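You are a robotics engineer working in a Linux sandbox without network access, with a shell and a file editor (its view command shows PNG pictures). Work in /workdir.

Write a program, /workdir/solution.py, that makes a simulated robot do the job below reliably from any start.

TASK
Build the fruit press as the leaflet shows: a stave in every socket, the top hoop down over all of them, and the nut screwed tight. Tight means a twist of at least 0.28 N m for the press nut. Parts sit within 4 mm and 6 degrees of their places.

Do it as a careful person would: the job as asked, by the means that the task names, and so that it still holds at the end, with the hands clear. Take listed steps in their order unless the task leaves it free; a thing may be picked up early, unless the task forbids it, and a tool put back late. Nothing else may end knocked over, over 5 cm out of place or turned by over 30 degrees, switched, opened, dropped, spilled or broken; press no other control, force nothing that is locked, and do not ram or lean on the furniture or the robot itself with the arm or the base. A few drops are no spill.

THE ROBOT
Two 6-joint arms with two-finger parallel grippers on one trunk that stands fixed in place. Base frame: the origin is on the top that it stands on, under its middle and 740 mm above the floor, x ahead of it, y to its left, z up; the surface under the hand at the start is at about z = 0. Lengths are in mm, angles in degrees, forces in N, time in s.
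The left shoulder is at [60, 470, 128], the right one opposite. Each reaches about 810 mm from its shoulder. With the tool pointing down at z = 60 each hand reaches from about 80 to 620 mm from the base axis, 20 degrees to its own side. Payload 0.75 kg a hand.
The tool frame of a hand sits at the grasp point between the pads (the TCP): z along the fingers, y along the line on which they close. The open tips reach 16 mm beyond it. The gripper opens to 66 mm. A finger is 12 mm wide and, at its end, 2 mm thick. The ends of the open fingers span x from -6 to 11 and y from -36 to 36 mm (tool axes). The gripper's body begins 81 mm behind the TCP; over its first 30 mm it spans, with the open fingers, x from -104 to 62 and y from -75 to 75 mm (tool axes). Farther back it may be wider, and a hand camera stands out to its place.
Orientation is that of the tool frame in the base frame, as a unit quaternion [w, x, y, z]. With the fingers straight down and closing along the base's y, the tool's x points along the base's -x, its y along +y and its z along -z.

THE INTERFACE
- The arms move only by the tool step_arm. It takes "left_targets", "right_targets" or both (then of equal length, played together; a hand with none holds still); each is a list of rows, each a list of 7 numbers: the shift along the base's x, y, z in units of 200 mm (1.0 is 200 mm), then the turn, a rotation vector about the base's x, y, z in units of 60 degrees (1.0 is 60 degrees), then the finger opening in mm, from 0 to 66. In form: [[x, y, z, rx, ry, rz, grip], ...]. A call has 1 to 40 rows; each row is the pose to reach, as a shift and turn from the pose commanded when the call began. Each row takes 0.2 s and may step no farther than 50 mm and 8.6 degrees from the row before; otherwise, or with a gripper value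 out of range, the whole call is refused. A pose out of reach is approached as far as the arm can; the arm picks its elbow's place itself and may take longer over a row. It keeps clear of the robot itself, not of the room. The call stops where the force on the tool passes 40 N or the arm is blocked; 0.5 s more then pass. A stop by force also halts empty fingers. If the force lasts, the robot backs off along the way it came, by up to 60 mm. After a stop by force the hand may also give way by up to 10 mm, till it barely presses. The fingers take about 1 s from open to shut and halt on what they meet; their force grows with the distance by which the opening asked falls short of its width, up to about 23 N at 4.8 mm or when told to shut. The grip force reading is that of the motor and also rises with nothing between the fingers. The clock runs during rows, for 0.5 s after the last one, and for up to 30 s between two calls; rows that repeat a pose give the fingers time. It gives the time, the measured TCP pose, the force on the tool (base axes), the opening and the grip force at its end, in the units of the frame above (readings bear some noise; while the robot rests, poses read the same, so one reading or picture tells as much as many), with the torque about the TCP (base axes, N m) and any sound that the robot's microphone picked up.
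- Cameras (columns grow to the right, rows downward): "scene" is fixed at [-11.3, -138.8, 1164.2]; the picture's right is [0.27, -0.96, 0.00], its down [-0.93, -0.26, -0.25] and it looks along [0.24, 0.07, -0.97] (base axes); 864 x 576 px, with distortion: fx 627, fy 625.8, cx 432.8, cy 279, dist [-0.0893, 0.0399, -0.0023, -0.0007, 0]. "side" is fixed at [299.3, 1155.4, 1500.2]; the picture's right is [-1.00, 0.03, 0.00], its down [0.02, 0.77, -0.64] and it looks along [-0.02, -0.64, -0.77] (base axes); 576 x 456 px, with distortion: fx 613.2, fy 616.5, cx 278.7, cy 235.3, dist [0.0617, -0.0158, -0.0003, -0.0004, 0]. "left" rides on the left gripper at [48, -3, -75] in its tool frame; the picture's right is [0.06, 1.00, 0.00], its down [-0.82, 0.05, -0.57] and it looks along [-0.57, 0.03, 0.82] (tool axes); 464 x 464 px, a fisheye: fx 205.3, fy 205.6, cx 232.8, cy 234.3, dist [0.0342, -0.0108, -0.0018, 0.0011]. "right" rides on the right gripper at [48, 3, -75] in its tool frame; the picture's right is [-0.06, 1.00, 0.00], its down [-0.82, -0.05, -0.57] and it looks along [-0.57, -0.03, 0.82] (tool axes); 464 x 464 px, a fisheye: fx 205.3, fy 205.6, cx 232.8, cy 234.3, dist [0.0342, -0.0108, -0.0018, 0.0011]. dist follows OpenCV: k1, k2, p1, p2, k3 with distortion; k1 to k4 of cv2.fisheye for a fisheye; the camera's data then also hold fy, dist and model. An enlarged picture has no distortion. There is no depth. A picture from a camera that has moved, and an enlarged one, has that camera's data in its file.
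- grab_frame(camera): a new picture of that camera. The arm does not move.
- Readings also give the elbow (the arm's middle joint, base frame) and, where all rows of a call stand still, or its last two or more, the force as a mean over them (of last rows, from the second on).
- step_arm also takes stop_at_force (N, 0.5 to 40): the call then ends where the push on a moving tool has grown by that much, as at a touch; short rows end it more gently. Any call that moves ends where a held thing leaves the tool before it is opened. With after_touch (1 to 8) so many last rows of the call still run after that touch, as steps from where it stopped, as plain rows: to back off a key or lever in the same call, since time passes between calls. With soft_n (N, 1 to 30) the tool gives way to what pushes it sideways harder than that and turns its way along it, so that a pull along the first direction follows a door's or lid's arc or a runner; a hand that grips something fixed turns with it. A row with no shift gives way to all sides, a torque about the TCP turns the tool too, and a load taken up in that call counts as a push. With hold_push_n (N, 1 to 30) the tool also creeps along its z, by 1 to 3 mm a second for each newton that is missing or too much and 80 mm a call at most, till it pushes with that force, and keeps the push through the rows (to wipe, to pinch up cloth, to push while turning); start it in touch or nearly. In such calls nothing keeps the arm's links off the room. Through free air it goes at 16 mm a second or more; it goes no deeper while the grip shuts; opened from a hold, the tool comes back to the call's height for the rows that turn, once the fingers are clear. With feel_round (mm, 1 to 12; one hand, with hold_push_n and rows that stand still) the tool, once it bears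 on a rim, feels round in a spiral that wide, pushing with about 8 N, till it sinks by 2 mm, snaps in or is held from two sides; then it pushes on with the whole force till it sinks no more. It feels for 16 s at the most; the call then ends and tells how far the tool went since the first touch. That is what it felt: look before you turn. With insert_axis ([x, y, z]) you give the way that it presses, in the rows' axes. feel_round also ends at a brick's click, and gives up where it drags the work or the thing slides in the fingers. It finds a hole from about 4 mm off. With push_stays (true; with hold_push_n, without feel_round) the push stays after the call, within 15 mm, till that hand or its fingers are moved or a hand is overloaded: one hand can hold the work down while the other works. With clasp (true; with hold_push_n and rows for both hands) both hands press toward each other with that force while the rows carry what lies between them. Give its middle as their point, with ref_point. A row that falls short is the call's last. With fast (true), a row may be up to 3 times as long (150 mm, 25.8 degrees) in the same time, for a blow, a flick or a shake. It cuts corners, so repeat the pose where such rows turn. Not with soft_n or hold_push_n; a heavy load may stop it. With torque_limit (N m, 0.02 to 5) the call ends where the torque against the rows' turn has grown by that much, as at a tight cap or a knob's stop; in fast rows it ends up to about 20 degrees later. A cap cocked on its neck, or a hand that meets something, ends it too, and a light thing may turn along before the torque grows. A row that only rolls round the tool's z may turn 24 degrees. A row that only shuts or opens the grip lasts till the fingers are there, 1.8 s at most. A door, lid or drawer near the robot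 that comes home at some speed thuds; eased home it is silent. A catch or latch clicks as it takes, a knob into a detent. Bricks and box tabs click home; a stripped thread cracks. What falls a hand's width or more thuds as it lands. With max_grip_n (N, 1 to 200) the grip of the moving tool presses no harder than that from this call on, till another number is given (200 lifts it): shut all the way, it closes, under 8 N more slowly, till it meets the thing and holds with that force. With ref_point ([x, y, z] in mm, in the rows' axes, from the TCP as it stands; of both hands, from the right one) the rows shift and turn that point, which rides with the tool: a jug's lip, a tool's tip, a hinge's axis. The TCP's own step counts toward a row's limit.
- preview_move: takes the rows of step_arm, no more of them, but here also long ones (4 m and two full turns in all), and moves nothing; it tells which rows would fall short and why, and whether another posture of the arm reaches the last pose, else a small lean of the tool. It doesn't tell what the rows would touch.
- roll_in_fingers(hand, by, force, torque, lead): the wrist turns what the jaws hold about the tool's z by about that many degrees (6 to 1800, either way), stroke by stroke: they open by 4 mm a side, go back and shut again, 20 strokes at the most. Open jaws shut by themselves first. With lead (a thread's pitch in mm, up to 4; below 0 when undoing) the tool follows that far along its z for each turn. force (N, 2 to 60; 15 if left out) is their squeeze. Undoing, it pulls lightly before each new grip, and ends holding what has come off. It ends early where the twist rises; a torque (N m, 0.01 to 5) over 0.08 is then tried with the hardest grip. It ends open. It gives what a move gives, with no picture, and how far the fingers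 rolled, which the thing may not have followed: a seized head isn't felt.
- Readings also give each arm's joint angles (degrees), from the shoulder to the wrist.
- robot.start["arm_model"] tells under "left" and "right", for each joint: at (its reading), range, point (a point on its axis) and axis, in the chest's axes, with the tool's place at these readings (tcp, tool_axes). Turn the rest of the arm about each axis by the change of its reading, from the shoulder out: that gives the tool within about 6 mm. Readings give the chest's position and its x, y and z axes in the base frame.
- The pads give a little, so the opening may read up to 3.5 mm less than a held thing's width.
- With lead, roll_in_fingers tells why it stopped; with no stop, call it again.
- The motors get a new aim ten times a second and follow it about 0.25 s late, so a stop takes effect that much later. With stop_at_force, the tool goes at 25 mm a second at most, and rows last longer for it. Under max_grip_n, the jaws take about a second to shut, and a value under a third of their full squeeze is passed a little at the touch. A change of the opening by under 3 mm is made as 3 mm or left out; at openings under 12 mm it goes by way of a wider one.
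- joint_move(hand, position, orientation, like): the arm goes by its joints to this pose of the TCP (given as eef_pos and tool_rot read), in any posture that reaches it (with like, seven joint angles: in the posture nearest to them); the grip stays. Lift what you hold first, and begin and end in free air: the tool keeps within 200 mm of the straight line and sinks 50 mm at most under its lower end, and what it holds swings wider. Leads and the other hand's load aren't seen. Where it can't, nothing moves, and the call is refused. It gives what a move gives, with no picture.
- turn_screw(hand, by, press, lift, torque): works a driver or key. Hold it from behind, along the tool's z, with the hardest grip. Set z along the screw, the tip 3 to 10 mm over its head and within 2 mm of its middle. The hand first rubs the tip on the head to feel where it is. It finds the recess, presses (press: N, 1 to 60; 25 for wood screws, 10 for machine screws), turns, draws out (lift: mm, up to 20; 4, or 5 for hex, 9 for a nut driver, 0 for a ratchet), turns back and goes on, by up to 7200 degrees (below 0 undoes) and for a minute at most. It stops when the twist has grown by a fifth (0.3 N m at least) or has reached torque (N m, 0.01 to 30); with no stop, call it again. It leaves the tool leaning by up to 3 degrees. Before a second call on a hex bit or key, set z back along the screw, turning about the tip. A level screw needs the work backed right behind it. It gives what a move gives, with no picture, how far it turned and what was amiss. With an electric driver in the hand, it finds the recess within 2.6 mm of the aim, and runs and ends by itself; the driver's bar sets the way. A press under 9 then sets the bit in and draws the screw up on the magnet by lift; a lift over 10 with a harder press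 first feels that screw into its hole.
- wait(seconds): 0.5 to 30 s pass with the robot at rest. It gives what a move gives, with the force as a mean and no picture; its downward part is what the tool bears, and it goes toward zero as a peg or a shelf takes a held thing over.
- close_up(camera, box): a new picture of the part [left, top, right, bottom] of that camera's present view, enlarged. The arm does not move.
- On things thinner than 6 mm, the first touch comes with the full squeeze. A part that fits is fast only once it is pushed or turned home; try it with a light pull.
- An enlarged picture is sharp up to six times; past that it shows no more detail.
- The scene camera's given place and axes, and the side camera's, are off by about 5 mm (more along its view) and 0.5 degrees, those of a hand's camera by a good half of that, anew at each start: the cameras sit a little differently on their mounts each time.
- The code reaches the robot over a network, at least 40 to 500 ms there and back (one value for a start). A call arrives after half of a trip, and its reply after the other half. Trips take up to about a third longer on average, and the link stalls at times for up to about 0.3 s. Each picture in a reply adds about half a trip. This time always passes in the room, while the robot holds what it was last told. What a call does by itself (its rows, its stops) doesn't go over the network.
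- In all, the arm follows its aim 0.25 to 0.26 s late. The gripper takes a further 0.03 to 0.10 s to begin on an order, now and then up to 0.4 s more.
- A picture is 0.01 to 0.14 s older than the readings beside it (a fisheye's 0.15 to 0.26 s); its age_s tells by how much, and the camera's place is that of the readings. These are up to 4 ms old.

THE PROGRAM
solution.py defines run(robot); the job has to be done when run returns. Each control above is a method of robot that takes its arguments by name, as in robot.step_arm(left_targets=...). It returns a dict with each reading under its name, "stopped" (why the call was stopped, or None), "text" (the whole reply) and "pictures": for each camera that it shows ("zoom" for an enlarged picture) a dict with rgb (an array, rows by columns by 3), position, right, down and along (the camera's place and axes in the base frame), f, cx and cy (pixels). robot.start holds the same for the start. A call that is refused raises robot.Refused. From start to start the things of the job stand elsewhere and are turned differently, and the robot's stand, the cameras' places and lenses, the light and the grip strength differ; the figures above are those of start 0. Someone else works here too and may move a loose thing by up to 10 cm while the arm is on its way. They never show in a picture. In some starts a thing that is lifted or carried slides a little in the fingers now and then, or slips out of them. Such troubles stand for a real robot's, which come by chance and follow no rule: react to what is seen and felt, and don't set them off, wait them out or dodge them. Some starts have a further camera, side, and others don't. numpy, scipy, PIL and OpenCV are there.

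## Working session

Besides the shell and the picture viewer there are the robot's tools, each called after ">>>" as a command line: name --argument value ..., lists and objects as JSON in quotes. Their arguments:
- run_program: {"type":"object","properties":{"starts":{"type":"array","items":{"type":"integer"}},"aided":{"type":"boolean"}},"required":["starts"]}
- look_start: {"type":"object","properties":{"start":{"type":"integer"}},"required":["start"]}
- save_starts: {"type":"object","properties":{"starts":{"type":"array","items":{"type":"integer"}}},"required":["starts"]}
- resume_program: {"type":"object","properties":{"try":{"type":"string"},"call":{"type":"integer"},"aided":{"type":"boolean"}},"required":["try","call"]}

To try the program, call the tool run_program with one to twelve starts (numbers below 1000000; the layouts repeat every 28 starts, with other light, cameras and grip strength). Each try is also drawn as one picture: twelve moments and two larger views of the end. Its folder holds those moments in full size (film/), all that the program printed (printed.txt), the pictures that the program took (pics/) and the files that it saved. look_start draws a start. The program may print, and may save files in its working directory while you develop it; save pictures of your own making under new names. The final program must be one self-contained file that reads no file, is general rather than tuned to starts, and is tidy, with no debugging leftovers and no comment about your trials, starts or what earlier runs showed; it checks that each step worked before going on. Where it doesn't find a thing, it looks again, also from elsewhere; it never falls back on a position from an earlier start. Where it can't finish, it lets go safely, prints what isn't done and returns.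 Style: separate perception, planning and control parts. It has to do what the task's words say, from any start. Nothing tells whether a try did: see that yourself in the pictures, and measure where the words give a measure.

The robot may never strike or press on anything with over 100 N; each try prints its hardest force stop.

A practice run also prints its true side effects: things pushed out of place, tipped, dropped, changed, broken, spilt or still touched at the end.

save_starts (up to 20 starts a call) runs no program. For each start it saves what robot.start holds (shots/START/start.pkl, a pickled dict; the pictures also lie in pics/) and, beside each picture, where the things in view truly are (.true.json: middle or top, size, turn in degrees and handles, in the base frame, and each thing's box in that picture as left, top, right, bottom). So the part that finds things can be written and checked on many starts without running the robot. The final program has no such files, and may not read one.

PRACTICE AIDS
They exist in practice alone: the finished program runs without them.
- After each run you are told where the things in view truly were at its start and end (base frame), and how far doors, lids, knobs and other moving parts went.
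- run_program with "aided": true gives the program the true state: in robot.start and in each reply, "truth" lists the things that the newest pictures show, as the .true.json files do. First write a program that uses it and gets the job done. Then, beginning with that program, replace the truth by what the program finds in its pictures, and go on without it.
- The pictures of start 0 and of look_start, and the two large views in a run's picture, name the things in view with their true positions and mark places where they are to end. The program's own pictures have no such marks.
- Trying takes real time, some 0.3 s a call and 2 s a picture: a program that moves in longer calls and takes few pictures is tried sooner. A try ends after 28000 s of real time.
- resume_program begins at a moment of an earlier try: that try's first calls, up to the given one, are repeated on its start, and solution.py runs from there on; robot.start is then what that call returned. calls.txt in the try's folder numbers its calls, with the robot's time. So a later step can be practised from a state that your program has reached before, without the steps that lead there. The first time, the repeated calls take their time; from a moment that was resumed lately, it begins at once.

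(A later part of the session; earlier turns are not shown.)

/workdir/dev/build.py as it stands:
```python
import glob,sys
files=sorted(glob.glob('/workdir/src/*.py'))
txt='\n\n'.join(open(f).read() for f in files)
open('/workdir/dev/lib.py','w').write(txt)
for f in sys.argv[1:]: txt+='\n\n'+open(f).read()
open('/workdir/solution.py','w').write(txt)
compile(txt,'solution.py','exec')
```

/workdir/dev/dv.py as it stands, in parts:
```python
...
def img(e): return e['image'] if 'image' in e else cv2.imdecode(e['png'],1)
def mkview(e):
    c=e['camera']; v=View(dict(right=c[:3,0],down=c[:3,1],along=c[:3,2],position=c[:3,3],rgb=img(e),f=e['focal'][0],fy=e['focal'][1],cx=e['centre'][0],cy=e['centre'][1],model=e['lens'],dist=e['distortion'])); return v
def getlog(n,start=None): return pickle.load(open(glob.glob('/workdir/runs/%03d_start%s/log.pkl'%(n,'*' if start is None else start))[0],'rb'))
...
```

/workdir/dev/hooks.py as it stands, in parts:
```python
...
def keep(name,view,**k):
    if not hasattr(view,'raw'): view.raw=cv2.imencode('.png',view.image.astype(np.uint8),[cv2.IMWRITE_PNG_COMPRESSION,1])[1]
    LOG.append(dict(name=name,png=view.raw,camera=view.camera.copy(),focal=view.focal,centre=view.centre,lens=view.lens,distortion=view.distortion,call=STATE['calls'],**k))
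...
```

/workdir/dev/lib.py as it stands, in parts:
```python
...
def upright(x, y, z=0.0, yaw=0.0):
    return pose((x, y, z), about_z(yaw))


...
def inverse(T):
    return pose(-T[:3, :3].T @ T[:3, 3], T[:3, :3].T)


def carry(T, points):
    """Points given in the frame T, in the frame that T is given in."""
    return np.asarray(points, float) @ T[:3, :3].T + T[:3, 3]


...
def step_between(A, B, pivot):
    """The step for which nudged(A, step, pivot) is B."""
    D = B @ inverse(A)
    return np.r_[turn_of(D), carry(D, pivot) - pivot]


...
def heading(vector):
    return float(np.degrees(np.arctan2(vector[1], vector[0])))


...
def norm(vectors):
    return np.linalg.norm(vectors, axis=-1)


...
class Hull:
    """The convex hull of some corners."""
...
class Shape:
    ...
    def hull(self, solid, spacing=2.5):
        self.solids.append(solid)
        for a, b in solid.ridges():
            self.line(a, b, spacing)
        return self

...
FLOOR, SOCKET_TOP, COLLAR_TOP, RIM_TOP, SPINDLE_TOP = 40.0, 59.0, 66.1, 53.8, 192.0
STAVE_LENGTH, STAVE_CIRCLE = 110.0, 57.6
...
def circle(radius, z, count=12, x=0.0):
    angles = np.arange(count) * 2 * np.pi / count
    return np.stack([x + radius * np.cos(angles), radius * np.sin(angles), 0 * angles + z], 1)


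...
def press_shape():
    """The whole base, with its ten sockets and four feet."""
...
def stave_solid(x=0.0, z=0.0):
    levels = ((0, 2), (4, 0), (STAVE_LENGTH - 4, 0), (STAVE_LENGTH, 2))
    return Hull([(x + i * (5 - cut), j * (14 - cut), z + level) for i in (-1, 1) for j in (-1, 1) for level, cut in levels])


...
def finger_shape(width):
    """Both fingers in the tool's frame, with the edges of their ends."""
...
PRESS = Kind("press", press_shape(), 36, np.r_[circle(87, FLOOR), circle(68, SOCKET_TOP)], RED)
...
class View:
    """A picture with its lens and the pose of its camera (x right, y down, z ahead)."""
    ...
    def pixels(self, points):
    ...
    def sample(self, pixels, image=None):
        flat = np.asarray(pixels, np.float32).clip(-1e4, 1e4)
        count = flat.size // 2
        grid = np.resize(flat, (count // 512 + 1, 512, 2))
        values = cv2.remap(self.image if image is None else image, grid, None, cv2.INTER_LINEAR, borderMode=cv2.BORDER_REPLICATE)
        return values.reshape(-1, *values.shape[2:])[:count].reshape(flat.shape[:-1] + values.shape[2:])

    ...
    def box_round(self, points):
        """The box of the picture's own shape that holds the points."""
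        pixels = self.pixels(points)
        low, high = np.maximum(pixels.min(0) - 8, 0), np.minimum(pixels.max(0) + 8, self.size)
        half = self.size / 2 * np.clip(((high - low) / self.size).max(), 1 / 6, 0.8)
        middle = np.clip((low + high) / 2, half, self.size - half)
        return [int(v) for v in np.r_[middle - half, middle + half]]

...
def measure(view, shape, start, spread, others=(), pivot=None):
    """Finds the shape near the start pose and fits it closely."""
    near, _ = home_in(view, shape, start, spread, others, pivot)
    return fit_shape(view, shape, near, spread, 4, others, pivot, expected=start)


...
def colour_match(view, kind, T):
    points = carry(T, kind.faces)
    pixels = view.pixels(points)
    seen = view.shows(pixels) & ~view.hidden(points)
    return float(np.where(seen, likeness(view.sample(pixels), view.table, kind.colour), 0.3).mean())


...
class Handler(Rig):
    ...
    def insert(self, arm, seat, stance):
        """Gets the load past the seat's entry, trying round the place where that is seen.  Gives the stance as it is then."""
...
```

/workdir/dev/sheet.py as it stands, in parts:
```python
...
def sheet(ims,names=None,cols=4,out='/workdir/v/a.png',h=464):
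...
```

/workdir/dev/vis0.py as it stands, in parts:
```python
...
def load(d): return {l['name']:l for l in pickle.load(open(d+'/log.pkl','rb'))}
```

```bash
cd /workdir/dev; python3 dv.py 14 299 302 309 319 134 135 158 160; ls ../runs/014_start2/film; grep -n '' ../runs/014_start2/calls.txt | sed -n '525,540p' | cut -c1-250
```

```text
00_0s.png
01_48s.png
02_143s.png
03_237s.png
04_374s.png
05_647s.png
06_727s.png
07_817s.png
08_869s.png
09_927s.png
10_1166s.png
11_1185s.png
525:525 973.2 s close_up
526:526 983.1 s step_arm
527:527 983.4 s close_up
528:528 984.1 s grab_frame
529:529 988.2 s step_arm
530:530 990.0 s step_arm
531:531 991.2 s step_arm
532:532 992.4 s step_arm
533:533 993.6 s step_arm
534:534 994.8 s step_arm
535:535 996.0 s step_arm
536:536 998.0 s step_arm
537:537 999.6 s step_arm
538:538 999.8 s close_up
539:539 1001.9 s step_arm
540:540 1003.1 s step_arm
```

View /workdir/v/a.png

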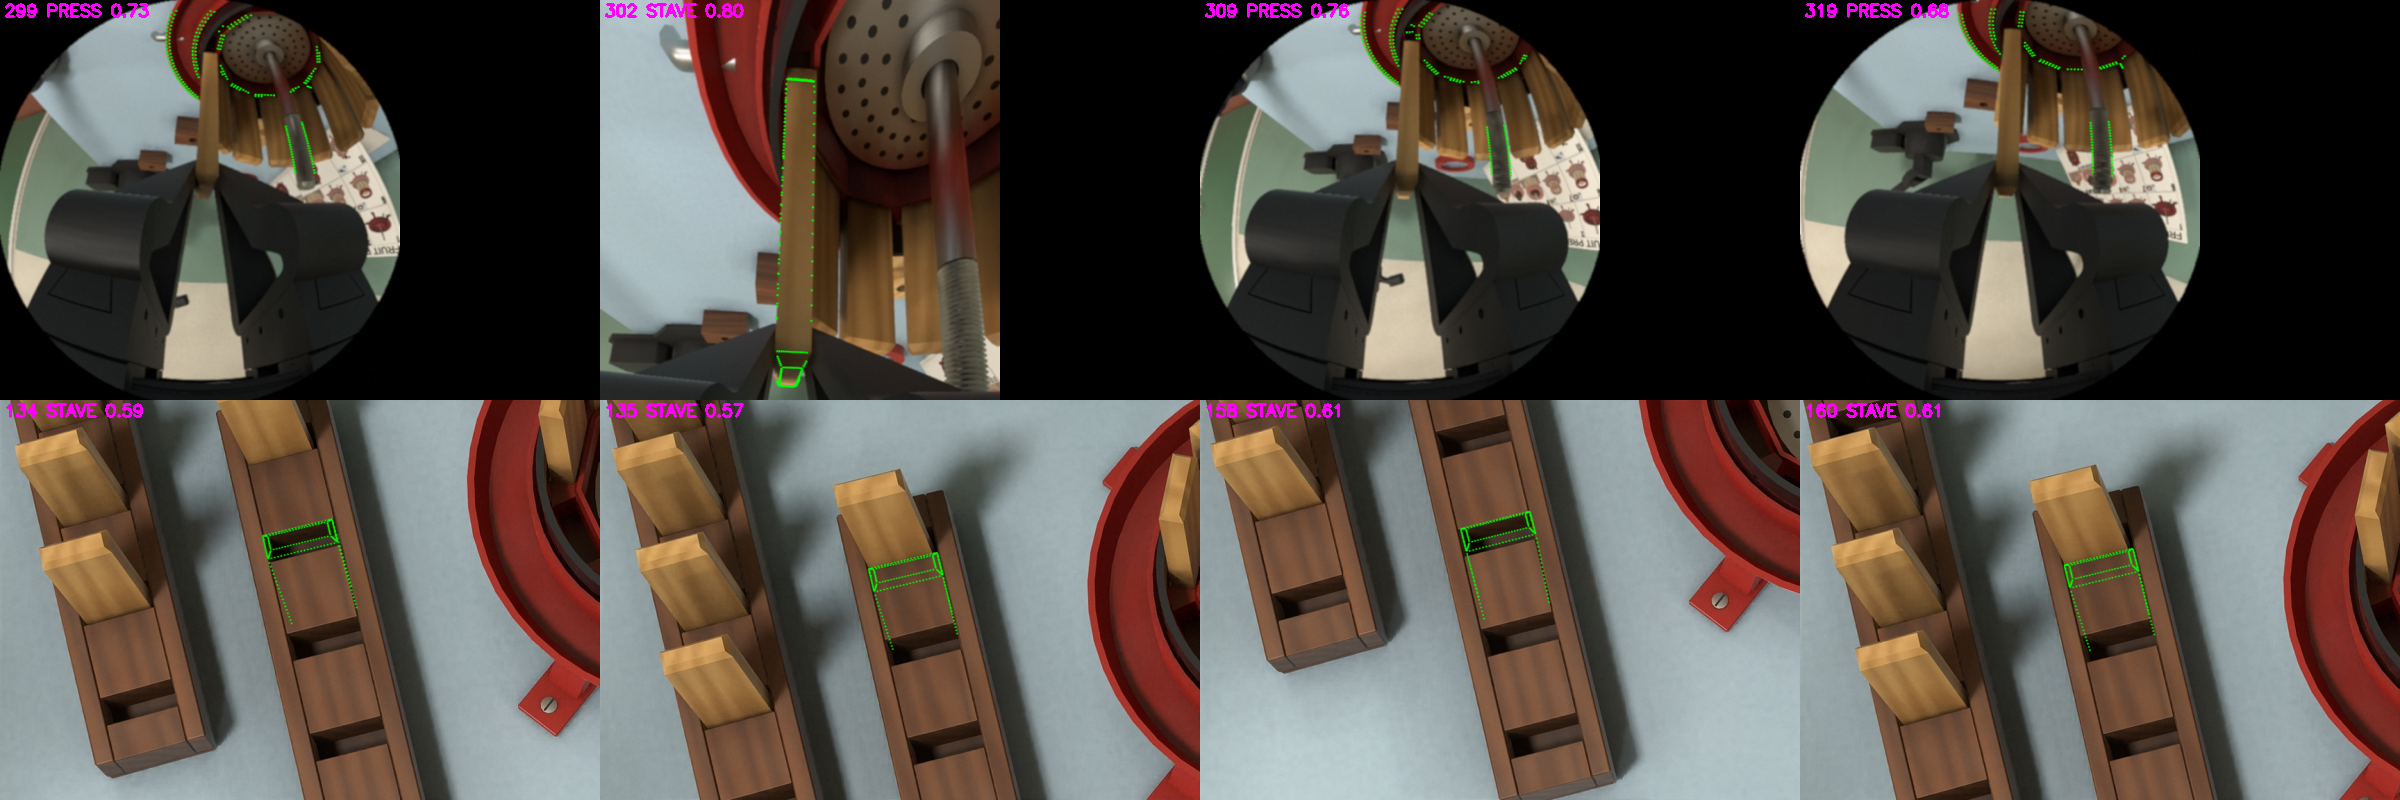

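```bash
cd /workdir; python3 - <<'EOF'
import json,glob
d=json.load(open(glob.glob('shots/2/pics/*scene*.true.json')[0])); print(d.keys()); print(d['things'][3])
EOF
cat > dev/e_x.py <<'EOF'
def experiment(robot):
    def shot(tag):
        v=View(robot.grab_frame(camera='scene')['pictures']['scene'])
        r=robot.close_up(camera='scene',box=v.box_round(np.array([[200,-80,40],[320,40,150],[200,40,40],[320,-80,150.]])))
        keep(tag,View(r['pictures']['zoom']))
        r=robot.grab_frame(camera='left'); keep(tag,View(r['pictures']['left']))
        for t in r['truth']:
            if t['name']!='press block': print(tag,{k:v for k,v in t.items() if k!='box'})
        r=robot.close_up(camera='left',box=[180,0,320,140]); keep(tag,View(r['pictures']['zoom']))
        print(r['text'][:600])
    shot('ready')
EOF
python3 dev/build.py dev/hooks.py dev/e_x.py
```

```text
dict_keys(['time_s', 'things'])
{'name': 'oak stave', 'centre': [178.0, 137.0, 61.0], 'size': [10.0, 28.0, 110.0], 'yaw': 7.0, 'tilt': 0, 'foot_top_z': [6.0, 116.0], 'box': [333, 335, 357, 354]}
```

>>> resume_program --try "014_start2" --call 535 --aided true

```text
start 2: the program ran to its end; ended at 998 s after 4 calls; force stops 0; side effects: fp stave8 is still touched; picture: runs/015_start2/film.png
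truly, at the start (base frame, mm): strainer disc middle [165.0, -11.0, 8.0], turned 70.0 degrees; lower hoop middle [461.0, 418.0, 10.0], turned 70.0 degrees; top hoop middle [394.0, -496.0, 10.0], turned -73.0 degrees; oak stave middle [178.0, 137.0, 61.0], turned 7.0 degrees; oak stave middle [223.0, 143.0, 61.0], turned 7.0 degrees; oak stave middle [268.0, 149.0, 61.0], turned 7.0 degrees; oak stave middle [312.0, 154.0, 61.0], turned 7.0 degrees; oak stave middle [357.0, 160.0, 61.0], turned 7.0 degrees; oak stave middle [250.0, 228.0, 61.0], turned 9.0 degrees; oak stave middle [294.0, 235.0, 61.0], turned 9.0 degrees; oak stave middle [339.0, 242.0, 61.0], turned 9.0 degrees; oak stave middle [383.0, 249.0, 61.0], turned 9.0 degrees; oak stave middle [428.0, 256.0, 61.0], turned 9.0 degrees; press plate middle [365.0, -215.0, 13.0], turned 63.0 degrees; press block middle [237.0, -212.0, 20.0], turned 174.0 degrees; press block middle [134.0, -339.0, 20.0], turned -6.0 degrees
truly, at the end (base frame, mm): strainer disc middle [310.0, -20.0, 48.0], turned 87.0 degrees; lower hoop middle [311.0, -21.0, 72.0], turned 83.0 degrees; top hoop middle [394.0, -496.0, 10.0], turned -73.0 degrees; oak stave middle [328.0, -75.0, 95.0], turned -72.0 degrees; oak stave middle [357.0, -54.0, 95.0], turned -36.0 degrees; oak stave middle [368.0, -20.0, 95.0], turned 0.0 degrees; oak stave middle [357.0, 14.0, 95.0], turned 36.0 degrees; oak stave middle [356.0, 160.0, 61.0], turned 8.0 degrees; oak stave middle [328.0, 35.0, 95.0], turned 72.0 degrees; oak stave middle [263.0, -54.0, 95.0], turned 36.0 degrees; oak stave middle [339.0, 242.0, 61.0], turned 9.0 degrees; oak stave middle [253.0, -15.0, 118.0], turned -7.0 degrees; oak stave middle [292.0, -75.0, 95.0],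 turned 72.0 degrees; press plate middle [365.0, -215.0, 13.0], turned 63.0 degrees; press block middle [237.0, -212.0, 20.0], turned 174.0 degrees; press block middle [134.0, -339.0, 20.0], turned -6.0 degrees
ready {'name': 'strainer disc', 'centre': [310.0, -20.0, 48.0], 'size': [92.0, 92.0, 15.0], 'yaw': 87.0, 'tilt': 0, 'foot_top_z': [40.0, 55.0]}
ready {'name': 'lower hoop', 'centre': [311.0, -21.0, 72.0], 'size': [137.0, 137.0, 20.0], 'yaw': 83.0, 'tilt': 0, 'foot_top_z': [62.0, 82.0]}
ready {'name': 'top hoop', 'centre': [394.0, -496.0, 10.0], 'size': [140.0, 140.0, 19.0], 'yaw': -73.0, 'tilt': 0, 'foot_top_z': [0.0, 19.0]}
ready {'name': 'oak stave', 'centre': [328.0, -75.0, 95.0], 'size': [10.0, 28.0, 110.0], 'yaw': -72.0, 'tilt': 0, 'foot_top_z': [40.0, 150.0]}
ready {'name': 'oak stave', 'centre': [357.0, -54.0, 95.0], 'size': [10.0, 28.0, 110.0], 'yaw': -36.0, 'tilt': 0, 'foot_top_z': [40.0, 150.0]}
ready {'name': 'oak stave', 'centre': [368.0, -20.0, 95.0], 'size': [10.0, 28.0, 110.0], 'yaw': 0.0, 'tilt': 0, 'foot_top_z': [40.0, 150.0]}
ready {'name': 'oak stave', 'centre': [357.0, 14.0, 95.0], 'size': [10.0, 28.0, 110.0], 'yaw': 36.0, 'tilt': 0, 'foot_top_z': [40.0, 150.0]}
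ready {'name': 'oak stave', 'centre': [356.0, 160.0, 61.0], 'size': [10.0, 28.0, 110.0], 'yaw': 8.0, 'tilt': 0, 'foot_top_z': [6.0, 116.0]}
ready {'name': 'oak stave', 'centre': [328.0, 35.0, 95.0], 'size': [10.0, 28.0, 110.0], 'yaw': 72.0, 'tilt': 0, 'foot_top_z': [40.0, 150.0]}
ready {'name': 'oak stave', 'centre': [263.0, -54.0, 95.0], 'size': [10.0, 28.0, 110.0], 'yaw': 36.0, 'tilt': 0, 'foot_top_z': [40.0, 150.0]}
ready {'name': 'oak stave', 'centre': [339.0, 242.0, 61.0], 'size': [10.0, 28.0, 110.0], 'yaw': 9.0, 'tilt': 0, 'foot_top_z': [6.0, 116.0]}
ready {'name': 'oak stave', 'centre': [253.0, -15.0, 117.0], 'size': [10.0, 28.0, 110.0], 'yaw': -7.0, 'tilt': 2, 'foot_top_z': [62.0, 173.0]}
ready {'name': 'oak stave', 'centre': [292.0, -75.0, 95.0], 'size': [10.0, 28.0, 110.0], 'yaw': 72.0, 'tilt': 0, 'foot_top_z': [40.0, 150.0]}
ready {'name': 'press plate', 'centre': [365.0, -215.0, 13.0], 'size': [90.0, 90.0, 25.0], 'yaw': 63.0, 'tilt': 0, 'foot_top_z': [0.0, 25.0]}
0.53 times; it has an f, cx and cy of its own
```

```bash
cd /workdir/dev; cat > /tmp/a.py <<'EOF'
import sys; sys.path.insert(0,'/workdir/dev')
from dv import *
L=getlog(14)
for i in (297,298,299,307,309,317,319):
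    e=L[i]; print(i,e['support'],step_between(L[297]['start'],e['pose'],carry(L[297]['start'],(0,0,60))))
ims=[]
for i in (297,299):
    e=L[i]; im=cv2.resize(img(e)[0:200,150:420],None,fx=4,fy=4,interpolation=cv2.INTER_CUBIC)
    for p in e['px']: cv2.circle(im,tuple(int(round(c*16)) for c in (p-(150,0)+.5)*4-.5),24,(0,255,0),-1,cv2.LINE_AA,4)
    ims.append(im)
sheet(ims,[297,299],cols=2,h=700)
EOF
python3 /tmp/a.py
```

```text
297 0.6943231441048034 [-0.34 -0.2   0.48  0.71  2.17  2.35]
298 0.8269230769230769 [-1.52  0.89 -0.   -0.54 -0.96 -6.17]
299 0.7252252252252253 [-0.86  0.79 -6.23  0.03 -0.19 -3.41]
307 0.6030927835051546 [ 1.15  0.09  0.21 -0.05  0.61  2.59]
309 0.7566137566137566 [ 1.63  0.61 11.32 -0.22  0.14  0.97]
317 0.6167664670658682 [-0.32 -0.12 -0.06  0.32  0.67  1.7 ]
319 0.675 [-0.75 -0.04  1.17  0.13  0.12  0.44]
```

View /workdir/v/a.png

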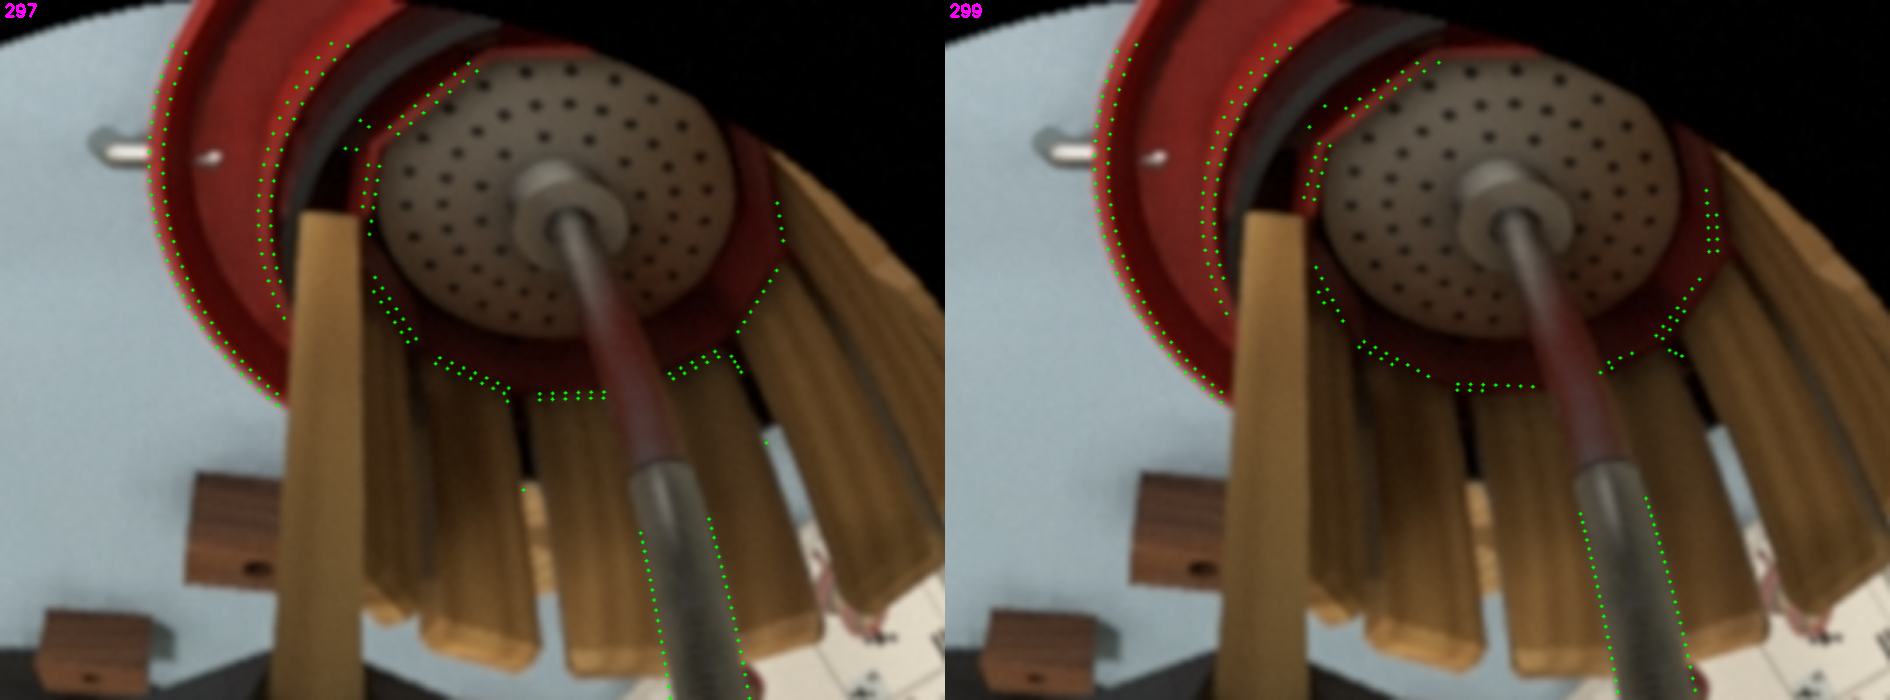

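```bash
cd /workdir/dev; cat > t10.py <<'EOF'
import sys; sys.path.insert(0,'/workdir/dev')
from dv import *
L=getlog(int(sys.argv[1]))
@functools.cache
def landmark(ks):
    sh=press_shape()
    for k in ks: sh.hull(Hull(carry(upright(0,0,FLOOR,36*k)@upright(STAVE_CIRCLE,0),stave_solid().corners)),8)
    return sh
for i,e in enumerate(L):
    if e['name']!='PRESS' or e['lens']!='fisheye' or e['spread'][3]!=4: continue
    v=mkview(e); v.screens=[(finger_shape(e['width']),T) for T in e['screens']]; P=e['start']; piv=carry(P,(0,0,60))
    others=[(getattr(lib,n).shape,T) for n,T in e['others']]
    inp=[n=='STAVE' and abs(norm((inverse(P)@T)[:2,3])-57.6)<6 and T[2,3]<48 for n,T in e['others']]
    ks=tuple(sorted(round(heading((inverse(P)@T)[:2,3])/36) for (n,T),f in zip(e['others'],inp) if f))
    out='%3d %d '%(i,len(ks))
    for sh,o,sp in ((PRESS.shape,others,(1,1,1,4,4,3)),(landmark(ks),[x for x,f in zip(others,inp) if not f],(1,1,1,4,4,3)),(landmark(ks),[x for x,f in zip(others,inp) if not f],(.4,.4,.4,2,2,2))):
        f=measure(v,sh,P,sp,o,piv); out+='| %.2f n%3d %s '%(f.support,f.count,' '.join('%4.1f'%x for x in step_between(P,f.pose,piv)))
    print(out)
EOF
OMP_NUM_THREADS=1 python3 t10.py 14
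```

```text
 66 0 | 0.92 n447 -0.1  0.1 -0.1  0.1 -2.2 -0.4 | 0.92 n447 -0.1  0.1 -0.1  0.1 -2.2 -0.4 | 0.92 n449 -0.1  0.0 -0.0  0.1 -2.2 -0.4 
 80 0 | 0.91 n347  0.2  0.3  0.1 -1.8  1.6 -0.5 | 0.91 n347  0.2  0.3  0.1 -1.8  1.6 -0.5 | 0.91 n348  0.2  0.3  0.1 -1.8  1.6 -0.6 
 87 0 | 0.87 n228 -0.0  0.0  0.1 -1.0  0.6  2.3 | 0.87 n228 -0.0  0.0  0.1 -1.0  0.6  2.3 | 0.87 n229 -0.0  0.0  0.1 -1.0  0.6  2.3 
 94 0 | 0.92 n486 -0.1  0.1  0.1 -1.2  1.1  0.6 | 0.92 n486 -0.1  0.1  0.1 -1.2  1.1  0.6 | 0.92 n486 -0.1  0.1  0.1 -1.2  1.1  0.7 
102 1 | 0.89 n324  0.2  0.0 -0.1 -0.8 -0.6 -0.3 | 0.87 n363  0.5  0.0  0.5 -0.6 -0.6 -0.4 | 0.88 n366  0.5  0.0  0.4 -0.6 -0.6 -0.4 
109 2 | 0.82 n399 -0.4 -0.1  0.2  0.3  0.7 -2.1 | 0.82 n446 -0.8  0.2  0.4  0.4  0.8 -2.5 | 0.81 n431 -0.2 -0.1  0.2  0.4  0.7 -2.1 
116 3 | 0.81 n398 -0.5 -0.0 -0.0 -0.3 -0.3 -0.3 | 0.78 n438 -0.6 -0.0  0.0 -0.3 -0.3 -0.2 | 0.78 n436 -0.5 -0.0  0.1 -0.3 -0.3 -0.3 
123 4 | 0.81 n394  0.1 -0.3  0.2 -0.1 -0.2  0.3 | 0.76 n455  0.1 -0.3  0.0 -0.1 -0.3  0.4 | 0.76 n457  0.2 -0.2  0.0 -0.1 -0.3  0.3 
142 5 | 0.72 n166  0.7  0.6 -0.3  0.1  1.6 -0.4 | 0.69 n332  0.8  0.2 -0.8 -0.0  1.5 -0.3 | 0.68 n330  0.7  0.2 -0.6  0.1  1.5 -0.3 
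187 6 | 0.79 n281 -0.2 -1.2 -0.2  1.2 -0.3  0.8 | 0.73 n468 -0.1 -1.1 -0.1  1.2 -0.2  1.1 | 0.74 n471 -0.1 -0.7 -0.1  1.2 -0.1  1.0 
297 7 | 0.69 n159 -0.3 -0.2  0.5  0.7  2.2  2.4 | 0.71 n336 -0.4  0.2  0.2  0.4  1.5  0.0 | 0.71 n336 -0.3  0.3  0.2  0.4  1.6  0.1 
307 7 | 0.60 n117  1.1  0.1  0.2 -0.1  0.6  2.6 | 0.56 n230  1.1 -0.2  1.0 -0.1  1.4  3.4 | 0.55 n227  0.4 -0.4  0.5 -0.2  1.7  3.3 
317 7 | 0.62 n103 -0.3 -0.1 -0.1  0.3  0.7  1.7 | 0.57 n207 -0.3 -0.4  0.2  0.3  1.5  2.6 | 0.58 n212 -0.1 -0.3  0.1  0.3  1.5  2.7 
```

```bash
cd /workdir/dev; python3 dv.py 14 326 333 334 335 343 345 187 142
```

```text
(no output)
```

View /workdir/v/a.png

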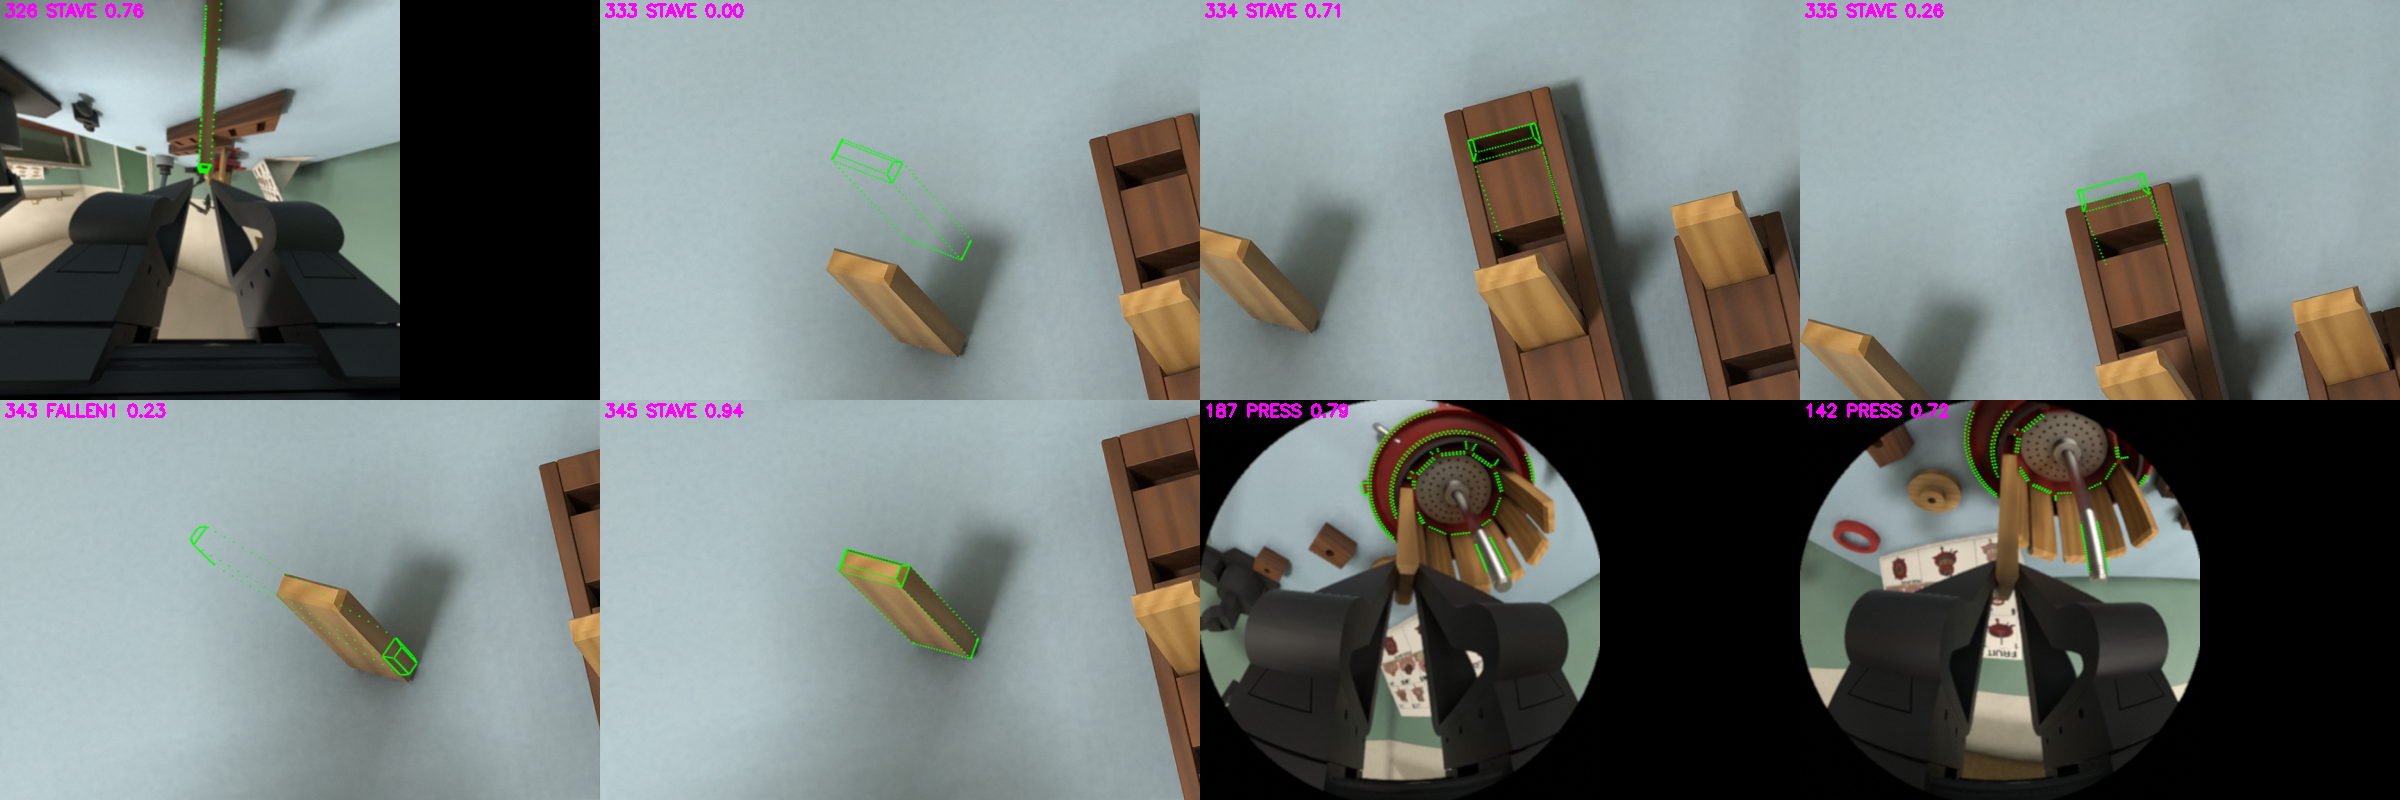

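```bash
cd /workdir/dev; cat > /tmp/a.py <<'EOF'
import sys; sys.path.insert(0,'/workdir/dev')
from dv import *
L=getlog(14); table=mkview(L[336]).table; print(table)
for i,e in enumerate(L):
    if e['lens'] is None and img(e).shape[1]>500 and hasattr(lib,e['name']) and isinstance(getattr(lib,e['name']),Kind) and (i<30 or e['name']=='STAVE') and e['support']>.5:
        v=mkview(e); v.table=table; K=getattr(lib,e['name']); c=v.sample(v.pixels(carry(e['pose'],K.faces))); r,g,b=np.median(np.log((c+6)/(table+6)),0)
        print(i,e['name'],'%.2f'%e['support'],'%.2f'%colour_match(v,K,e['pose']),np.array([r-b,g-(r+b)/2,(r+g+b)/3]))
EOF
python3 /tmp/a.py
```

```text
[150.43 166.16 168.59]
3 PRESS 0.95 0.96 [ 1.35 -0.48 -0.99]
5 RACK 0.95 1.00 [ 0.85  0.08 -0.05]
7 RACK 0.91 1.00 [ 0.87  0.07 -0.1 ]
9 LEAFLET 1.00 0.83 [ 0.26 -0.01  0.17]
11 TOP_HOOP 1.00 1.00 [ 1.34 -0.45 -0.88]
13 LOWER_HOOP 0.98 1.00 [ 0.19 -0.   -1.14]
15 PLATE 0.95 1.00 [ 0.82  0.07 -0.19]
17 STRAINER 0.93 1.00 [ 0.3  -0.01 -0.23]
19 BLOCK 0.91 1.00 [ 0.83 -0.05 -0.79]
21 BLOCK 0.92 1.00 [ 0.86 -0.03 -0.81]
23 NUT 0.93 1.00 [ 0.23 -0.03 -0.93]
25 WASHER 0.87 1.00 [1.02 0.24 0.01]
134 STAVE 0.59 0.00 [ 0.99 -0.02 -1.83]
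135 STAVE 0.57 0.19 [ 0.74 -0.06 -0.88]
158 STAVE 0.61 0.00 [ 0.99 -0.07 -1.79]
159 STAVE 0.55 0.00 [ 0.95 -0.06 -1.84]
160 STAVE 0.61 0.19 [ 0.71 -0.07 -0.86]
170 STAVE 0.72 0.00 [ 0.99 -0.04 -1.8 ]
171 STAVE 0.75 0.00 [ 0.91 -0.08 -1.8 ]
172 STAVE 0.60 0.22 [ 0.73 -0.07 -0.87]
198 STAVE 0.53 0.35 [ 0.79 -0.06 -0.6 ]
199 STAVE 0.55 0.31 [ 0.76 -0.07 -0.66]
211 STAVE 0.52 0.24 [ 0.77 -0.06 -0.55]
213 STAVE 0.63 0.00 [ 0.91 -0.07 -1.8 ]
214 STAVE 0.57 0.16 [ 0.75 -0.07 -0.87]
225 STAVE 0.72 0.00 [ 0.99 -0.03 -1.91]
226 STAVE 0.60 0.28 [ 0.76 -0.07 -0.87]
236 STAVE 0.68 0.00 [ 1.02  0.01 -1.79]
237 STAVE 0.71 0.00 [ 0.94 -0.05 -1.82]
238 STAVE 0.60 0.25 [ 0.71 -0.06 -0.84]
249 STAVE 0.56 0.24 [ 0.79 -0.06 -0.67]
264 STAVE 0.70 0.00 [ 0.94 -0.05 -1.79]
265 STAVE 0.58 0.26 [ 0.77 -0.07 -0.88]
277 STAVE 0.52 0.23 [ 0.81 -0.07 -0.69]
278 STAVE 0.60 0.23 [ 0.76 -0.06 -0.87]
289 STAVE 0.63 0.00 [ 0.89 -0.09 -1.79]
290 STAVE 0.58 0.28 [ 0.73 -0.07 -0.86]
334 STAVE 0.71 0.00 [ 0.98 -0.05 -1.71]
345 STAVE 0.94 1.00 [ 0.9   0.09 -0.19]
```

```bash
cd /workdir/dev; sed -e "s/ or e\['spread'\]\[3\]!=4//; s/piv=carry(P,(0,0,60))/piv=carry(P,(0,0,60)); top=carry(P,(0,0,192))/; s/step_between(P,f.pose,piv)/step_between(P,f.pose,top)/" t10.py > /tmp/t10b.py; OMP_NUM_THREADS=1 timeout 500 python3 /tmp/t10b.py 12 | tail -22
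```

```text
(no output)
```

```bash
cd /workdir/dev; python3 - <<'EOF'
from dv import *
L=getlog(12); print(len(L),L[0].keys()); print(collections.Counter((e['name'],e['lens']) for e in L))
EOF
```

```text
133 dict_keys(['name', 'image', 'camera', 'focal', 'centre', 'lens', 'distortion', 'pose', 'start', 'spread', 'px', 'support', 'pivot', 'others', 'screens', 'width'])
Counter({('STAVE', None): 51, ('FEET', 'fisheye'): 39, ('BLOCK', None): 10, ('STRAINER', None): 5, ('LOWER_HOOP', None): 5, ('TOP_HOOP', None): 5, ('PLATE', None): 5, ('WASHER', None): 5, ('NUT', None): 4, ('other', None): 2, ('RACK', None): 2})
```

```bash
cd /workdir/dev; sed -i "s/!='PRESS'/!='FEET'/" /tmp/t10b.py; OMP_NUM_THREADS=1 timeout 500 python3 /tmp/t10b.py 12 | tail -24
```

```text
 17 0 | 0.80 n662 -0.2  0.2 -1.8  0.5  0.3 -0.2 | 0.80 n662 -0.2  0.2 -1.8  0.5  0.3 -0.2 | 0.79 n654 -0.1  0.2  0.1  0.5  0.3 -0.2 
 18 0 | 0.80 n666 -0.1  0.3  1.6  0.5  0.3 -0.2 | 0.80 n666 -0.1  0.3  1.6  0.5  0.3 -0.2 | 0.78 n652 -0.1  0.2  0.3  0.5  0.3 -0.2 
 19 0 | 0.89 n748  0.1 -0.3 -0.2 -2.1  1.1  0.0 | 0.89 n748  0.1 -0.3 -0.2 -2.1  1.1  0.0 | 0.89 n750  0.1 -0.3 -0.1 -2.0  1.2  0.0 
 20 0 | 0.87 n732  0.3  0.7  0.0  2.9 -0.9  0.6 | 0.87 n732  0.3  0.7  0.0  2.9 -0.9  0.6 | 0.87 n730  0.2  0.6 -0.0  2.7 -0.8  0.5 
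 21 0 | 0.89 n747  0.0 -0.3  0.2 -0.5 -0.2  0.0 | 0.89 n747  0.0 -0.3  0.2 -0.5 -0.2  0.0 | 0.89 n747  0.0 -0.3  0.2 -0.5 -0.2  0.0 
 26 0 | 0.94 n424 -0.4 -0.1 -0.1  1.2 -1.2 -5.7 | 0.94 n424 -0.4 -0.1 -0.1  1.2 -1.2 -5.7 | 0.94 n425 -0.4 -0.1 -0.1  1.2 -1.2 -5.7 
 32 0 | 0.94 n335  0.2  0.3 -0.0 -0.2  0.6  0.0 | 0.94 n335  0.2  0.3 -0.0 -0.2  0.6  0.0 | 0.94 n334  0.2  0.2 -0.0 -0.3  0.7  0.0 
 39 0 | 0.91 n269  0.2  0.5  0.2 -1.9 -0.9 -0.5 | 0.91 n269  0.2  0.5  0.2 -1.9 -0.9 -0.5 | 0.91 n268  0.2  0.4  0.1 -2.0 -0.9 -0.5 
 45 1 | 0.90 n467 -0.2 -0.1 -0.0 -0.7  1.7 -5.3 | 0.88 n488 -0.2 -0.0  0.1 -0.6  1.7 -5.2 | 0.88 n490 -0.2 -0.0  0.1 -0.6  1.7 -5.2 
 51 2 | 0.93 n528 -0.0  0.1  0.0 -0.3 -0.5 -3.1 | 0.90 n553 -0.0  0.1  0.1 -0.3 -0.5 -3.1 | 0.90 n554 -0.0  0.1  0.1 -0.3 -0.5 -3.0 
 57 3 | 0.88 n486 -0.1  0.1  0.0  0.1  0.1 -2.1 | 0.83 n528 -0.1  0.1  0.2  0.1  0.1 -2.1 | 0.83 n528 -0.1  0.1  0.1  0.1  0.1 -2.1 
 64 4 | 0.84 n415  0.0  0.1  0.0  1.2 -0.8 -4.8 | 0.77 n460  0.0  0.1 -0.1  1.1 -0.7 -4.7 | 0.76 n458 -0.0  0.0 -0.1  1.1 -0.7 -4.6 
 70 5 | 0.83 n405 -0.2  0.1 -0.1  0.1  2.3 -0.9 | 0.78 n521 -0.2 -0.0 -0.1 -0.1  2.2 -0.7 | 0.78 n521 -0.2 -0.0 -0.1 -0.1  2.2 -0.7 
 76 6 | 0.85 n385 -0.1  0.1  0.0  1.0  0.2 -3.2 | 0.78 n556 -0.2 -0.2  0.0  0.3  0.3 -3.0 | 0.78 n557 -0.2 -0.1  0.0  0.5  0.3 -3.0 
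 82 7 | 0.80 n298 -0.9 -0.8 -0.1 -2.1  0.7 -3.2 | 0.75 n467 -0.6 -0.3  0.0 -0.9 -0.1 -2.9 | 0.76 n473 -0.5 -0.2  0.1 -0.5 -0.3 -3.0 
 84 7 | 0.83 n307 -0.2 -0.2 -0.1 -0.2  0.7  0.6 | 0.74 n474  0.2  0.3  0.1  1.0 -0.3  0.2 | 0.75 n477  0.2  0.2  0.0  0.8 -0.2  0.3 
 90 8 | 0.82 n305 -0.9  0.2  0.4 -0.5  2.7 -1.1 | 0.76 n510 -0.9  0.2  0.4 -0.5  2.6 -1.3 | 0.76 n511 -0.8  0.2  0.3 -0.4  2.5 -1.4 
 96 9 | 0.84 n284 -0.5 -0.5 -0.6 -0.6  2.4 -0.5 | 0.75 n516 -0.6 -0.6 -0.4 -1.0  2.6 -0.4 | 0.75 n521 -0.6 -0.6 -0.4 -0.9  2.5 -0.6 
102 10 | 0.87 n209  0.5 -0.1 -0.3  0.9  0.2 -5.1 | 0.77 n312  1.7 -0.5  0.0  0.1 -2.4 -0.3 | 0.73 n297  0.8 -0.3  0.1  0.7 -0.4 -0.8 
108 10 | 0.70 n144 -0.9 -1.2 -0.4 -1.9  1.2  3.6 | 0.55 n193  0.1 -1.4  0.6 -3.3  0.4  4.3 | 0.60 n214  0.6 -0.1 -0.3 -1.0  0.8  1.2 
114 10 | 0.90 n243  0.1 -0.1 -0.1 -3.7  0.2 -1.2 | 0.79 n282 -0.1  0.0  0.1 -3.4  0.7 -0.3 | 0.79 n283 -0.1  0.0  0.0 -3.5  0.6 -0.4 
120 10 | 0.90 n163  0.1 -0.1  0.0 -0.9 -0.7 -2.0 | 0.90 n205  0.1 -0.1  0.1 -0.9 -0.8 -1.9 | 0.89 n203  0.1 -0.1  0.1 -1.0 -0.8 -1.7 
126 10 | 0.86 n243  0.3 -0.3  0.3  0.3 -0.3 -4.6 | 0.83 n276  0.2 -0.6  0.5 -0.2 -0.1 -3.9 | 0.83 n278  0.2 -0.5  0.4 -0.0 -0.1 -4.1 
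132 10 | 0.89 n234  0.3  0.4 -0.5  0.7 -0.6 -4.9 | 0.83 n247  0.3  0.4  0.4  0.6 -0.6 -4.8 | 0.86 n256  0.4  0.2 -0.2  0.3 -0.9 -4.2 
```

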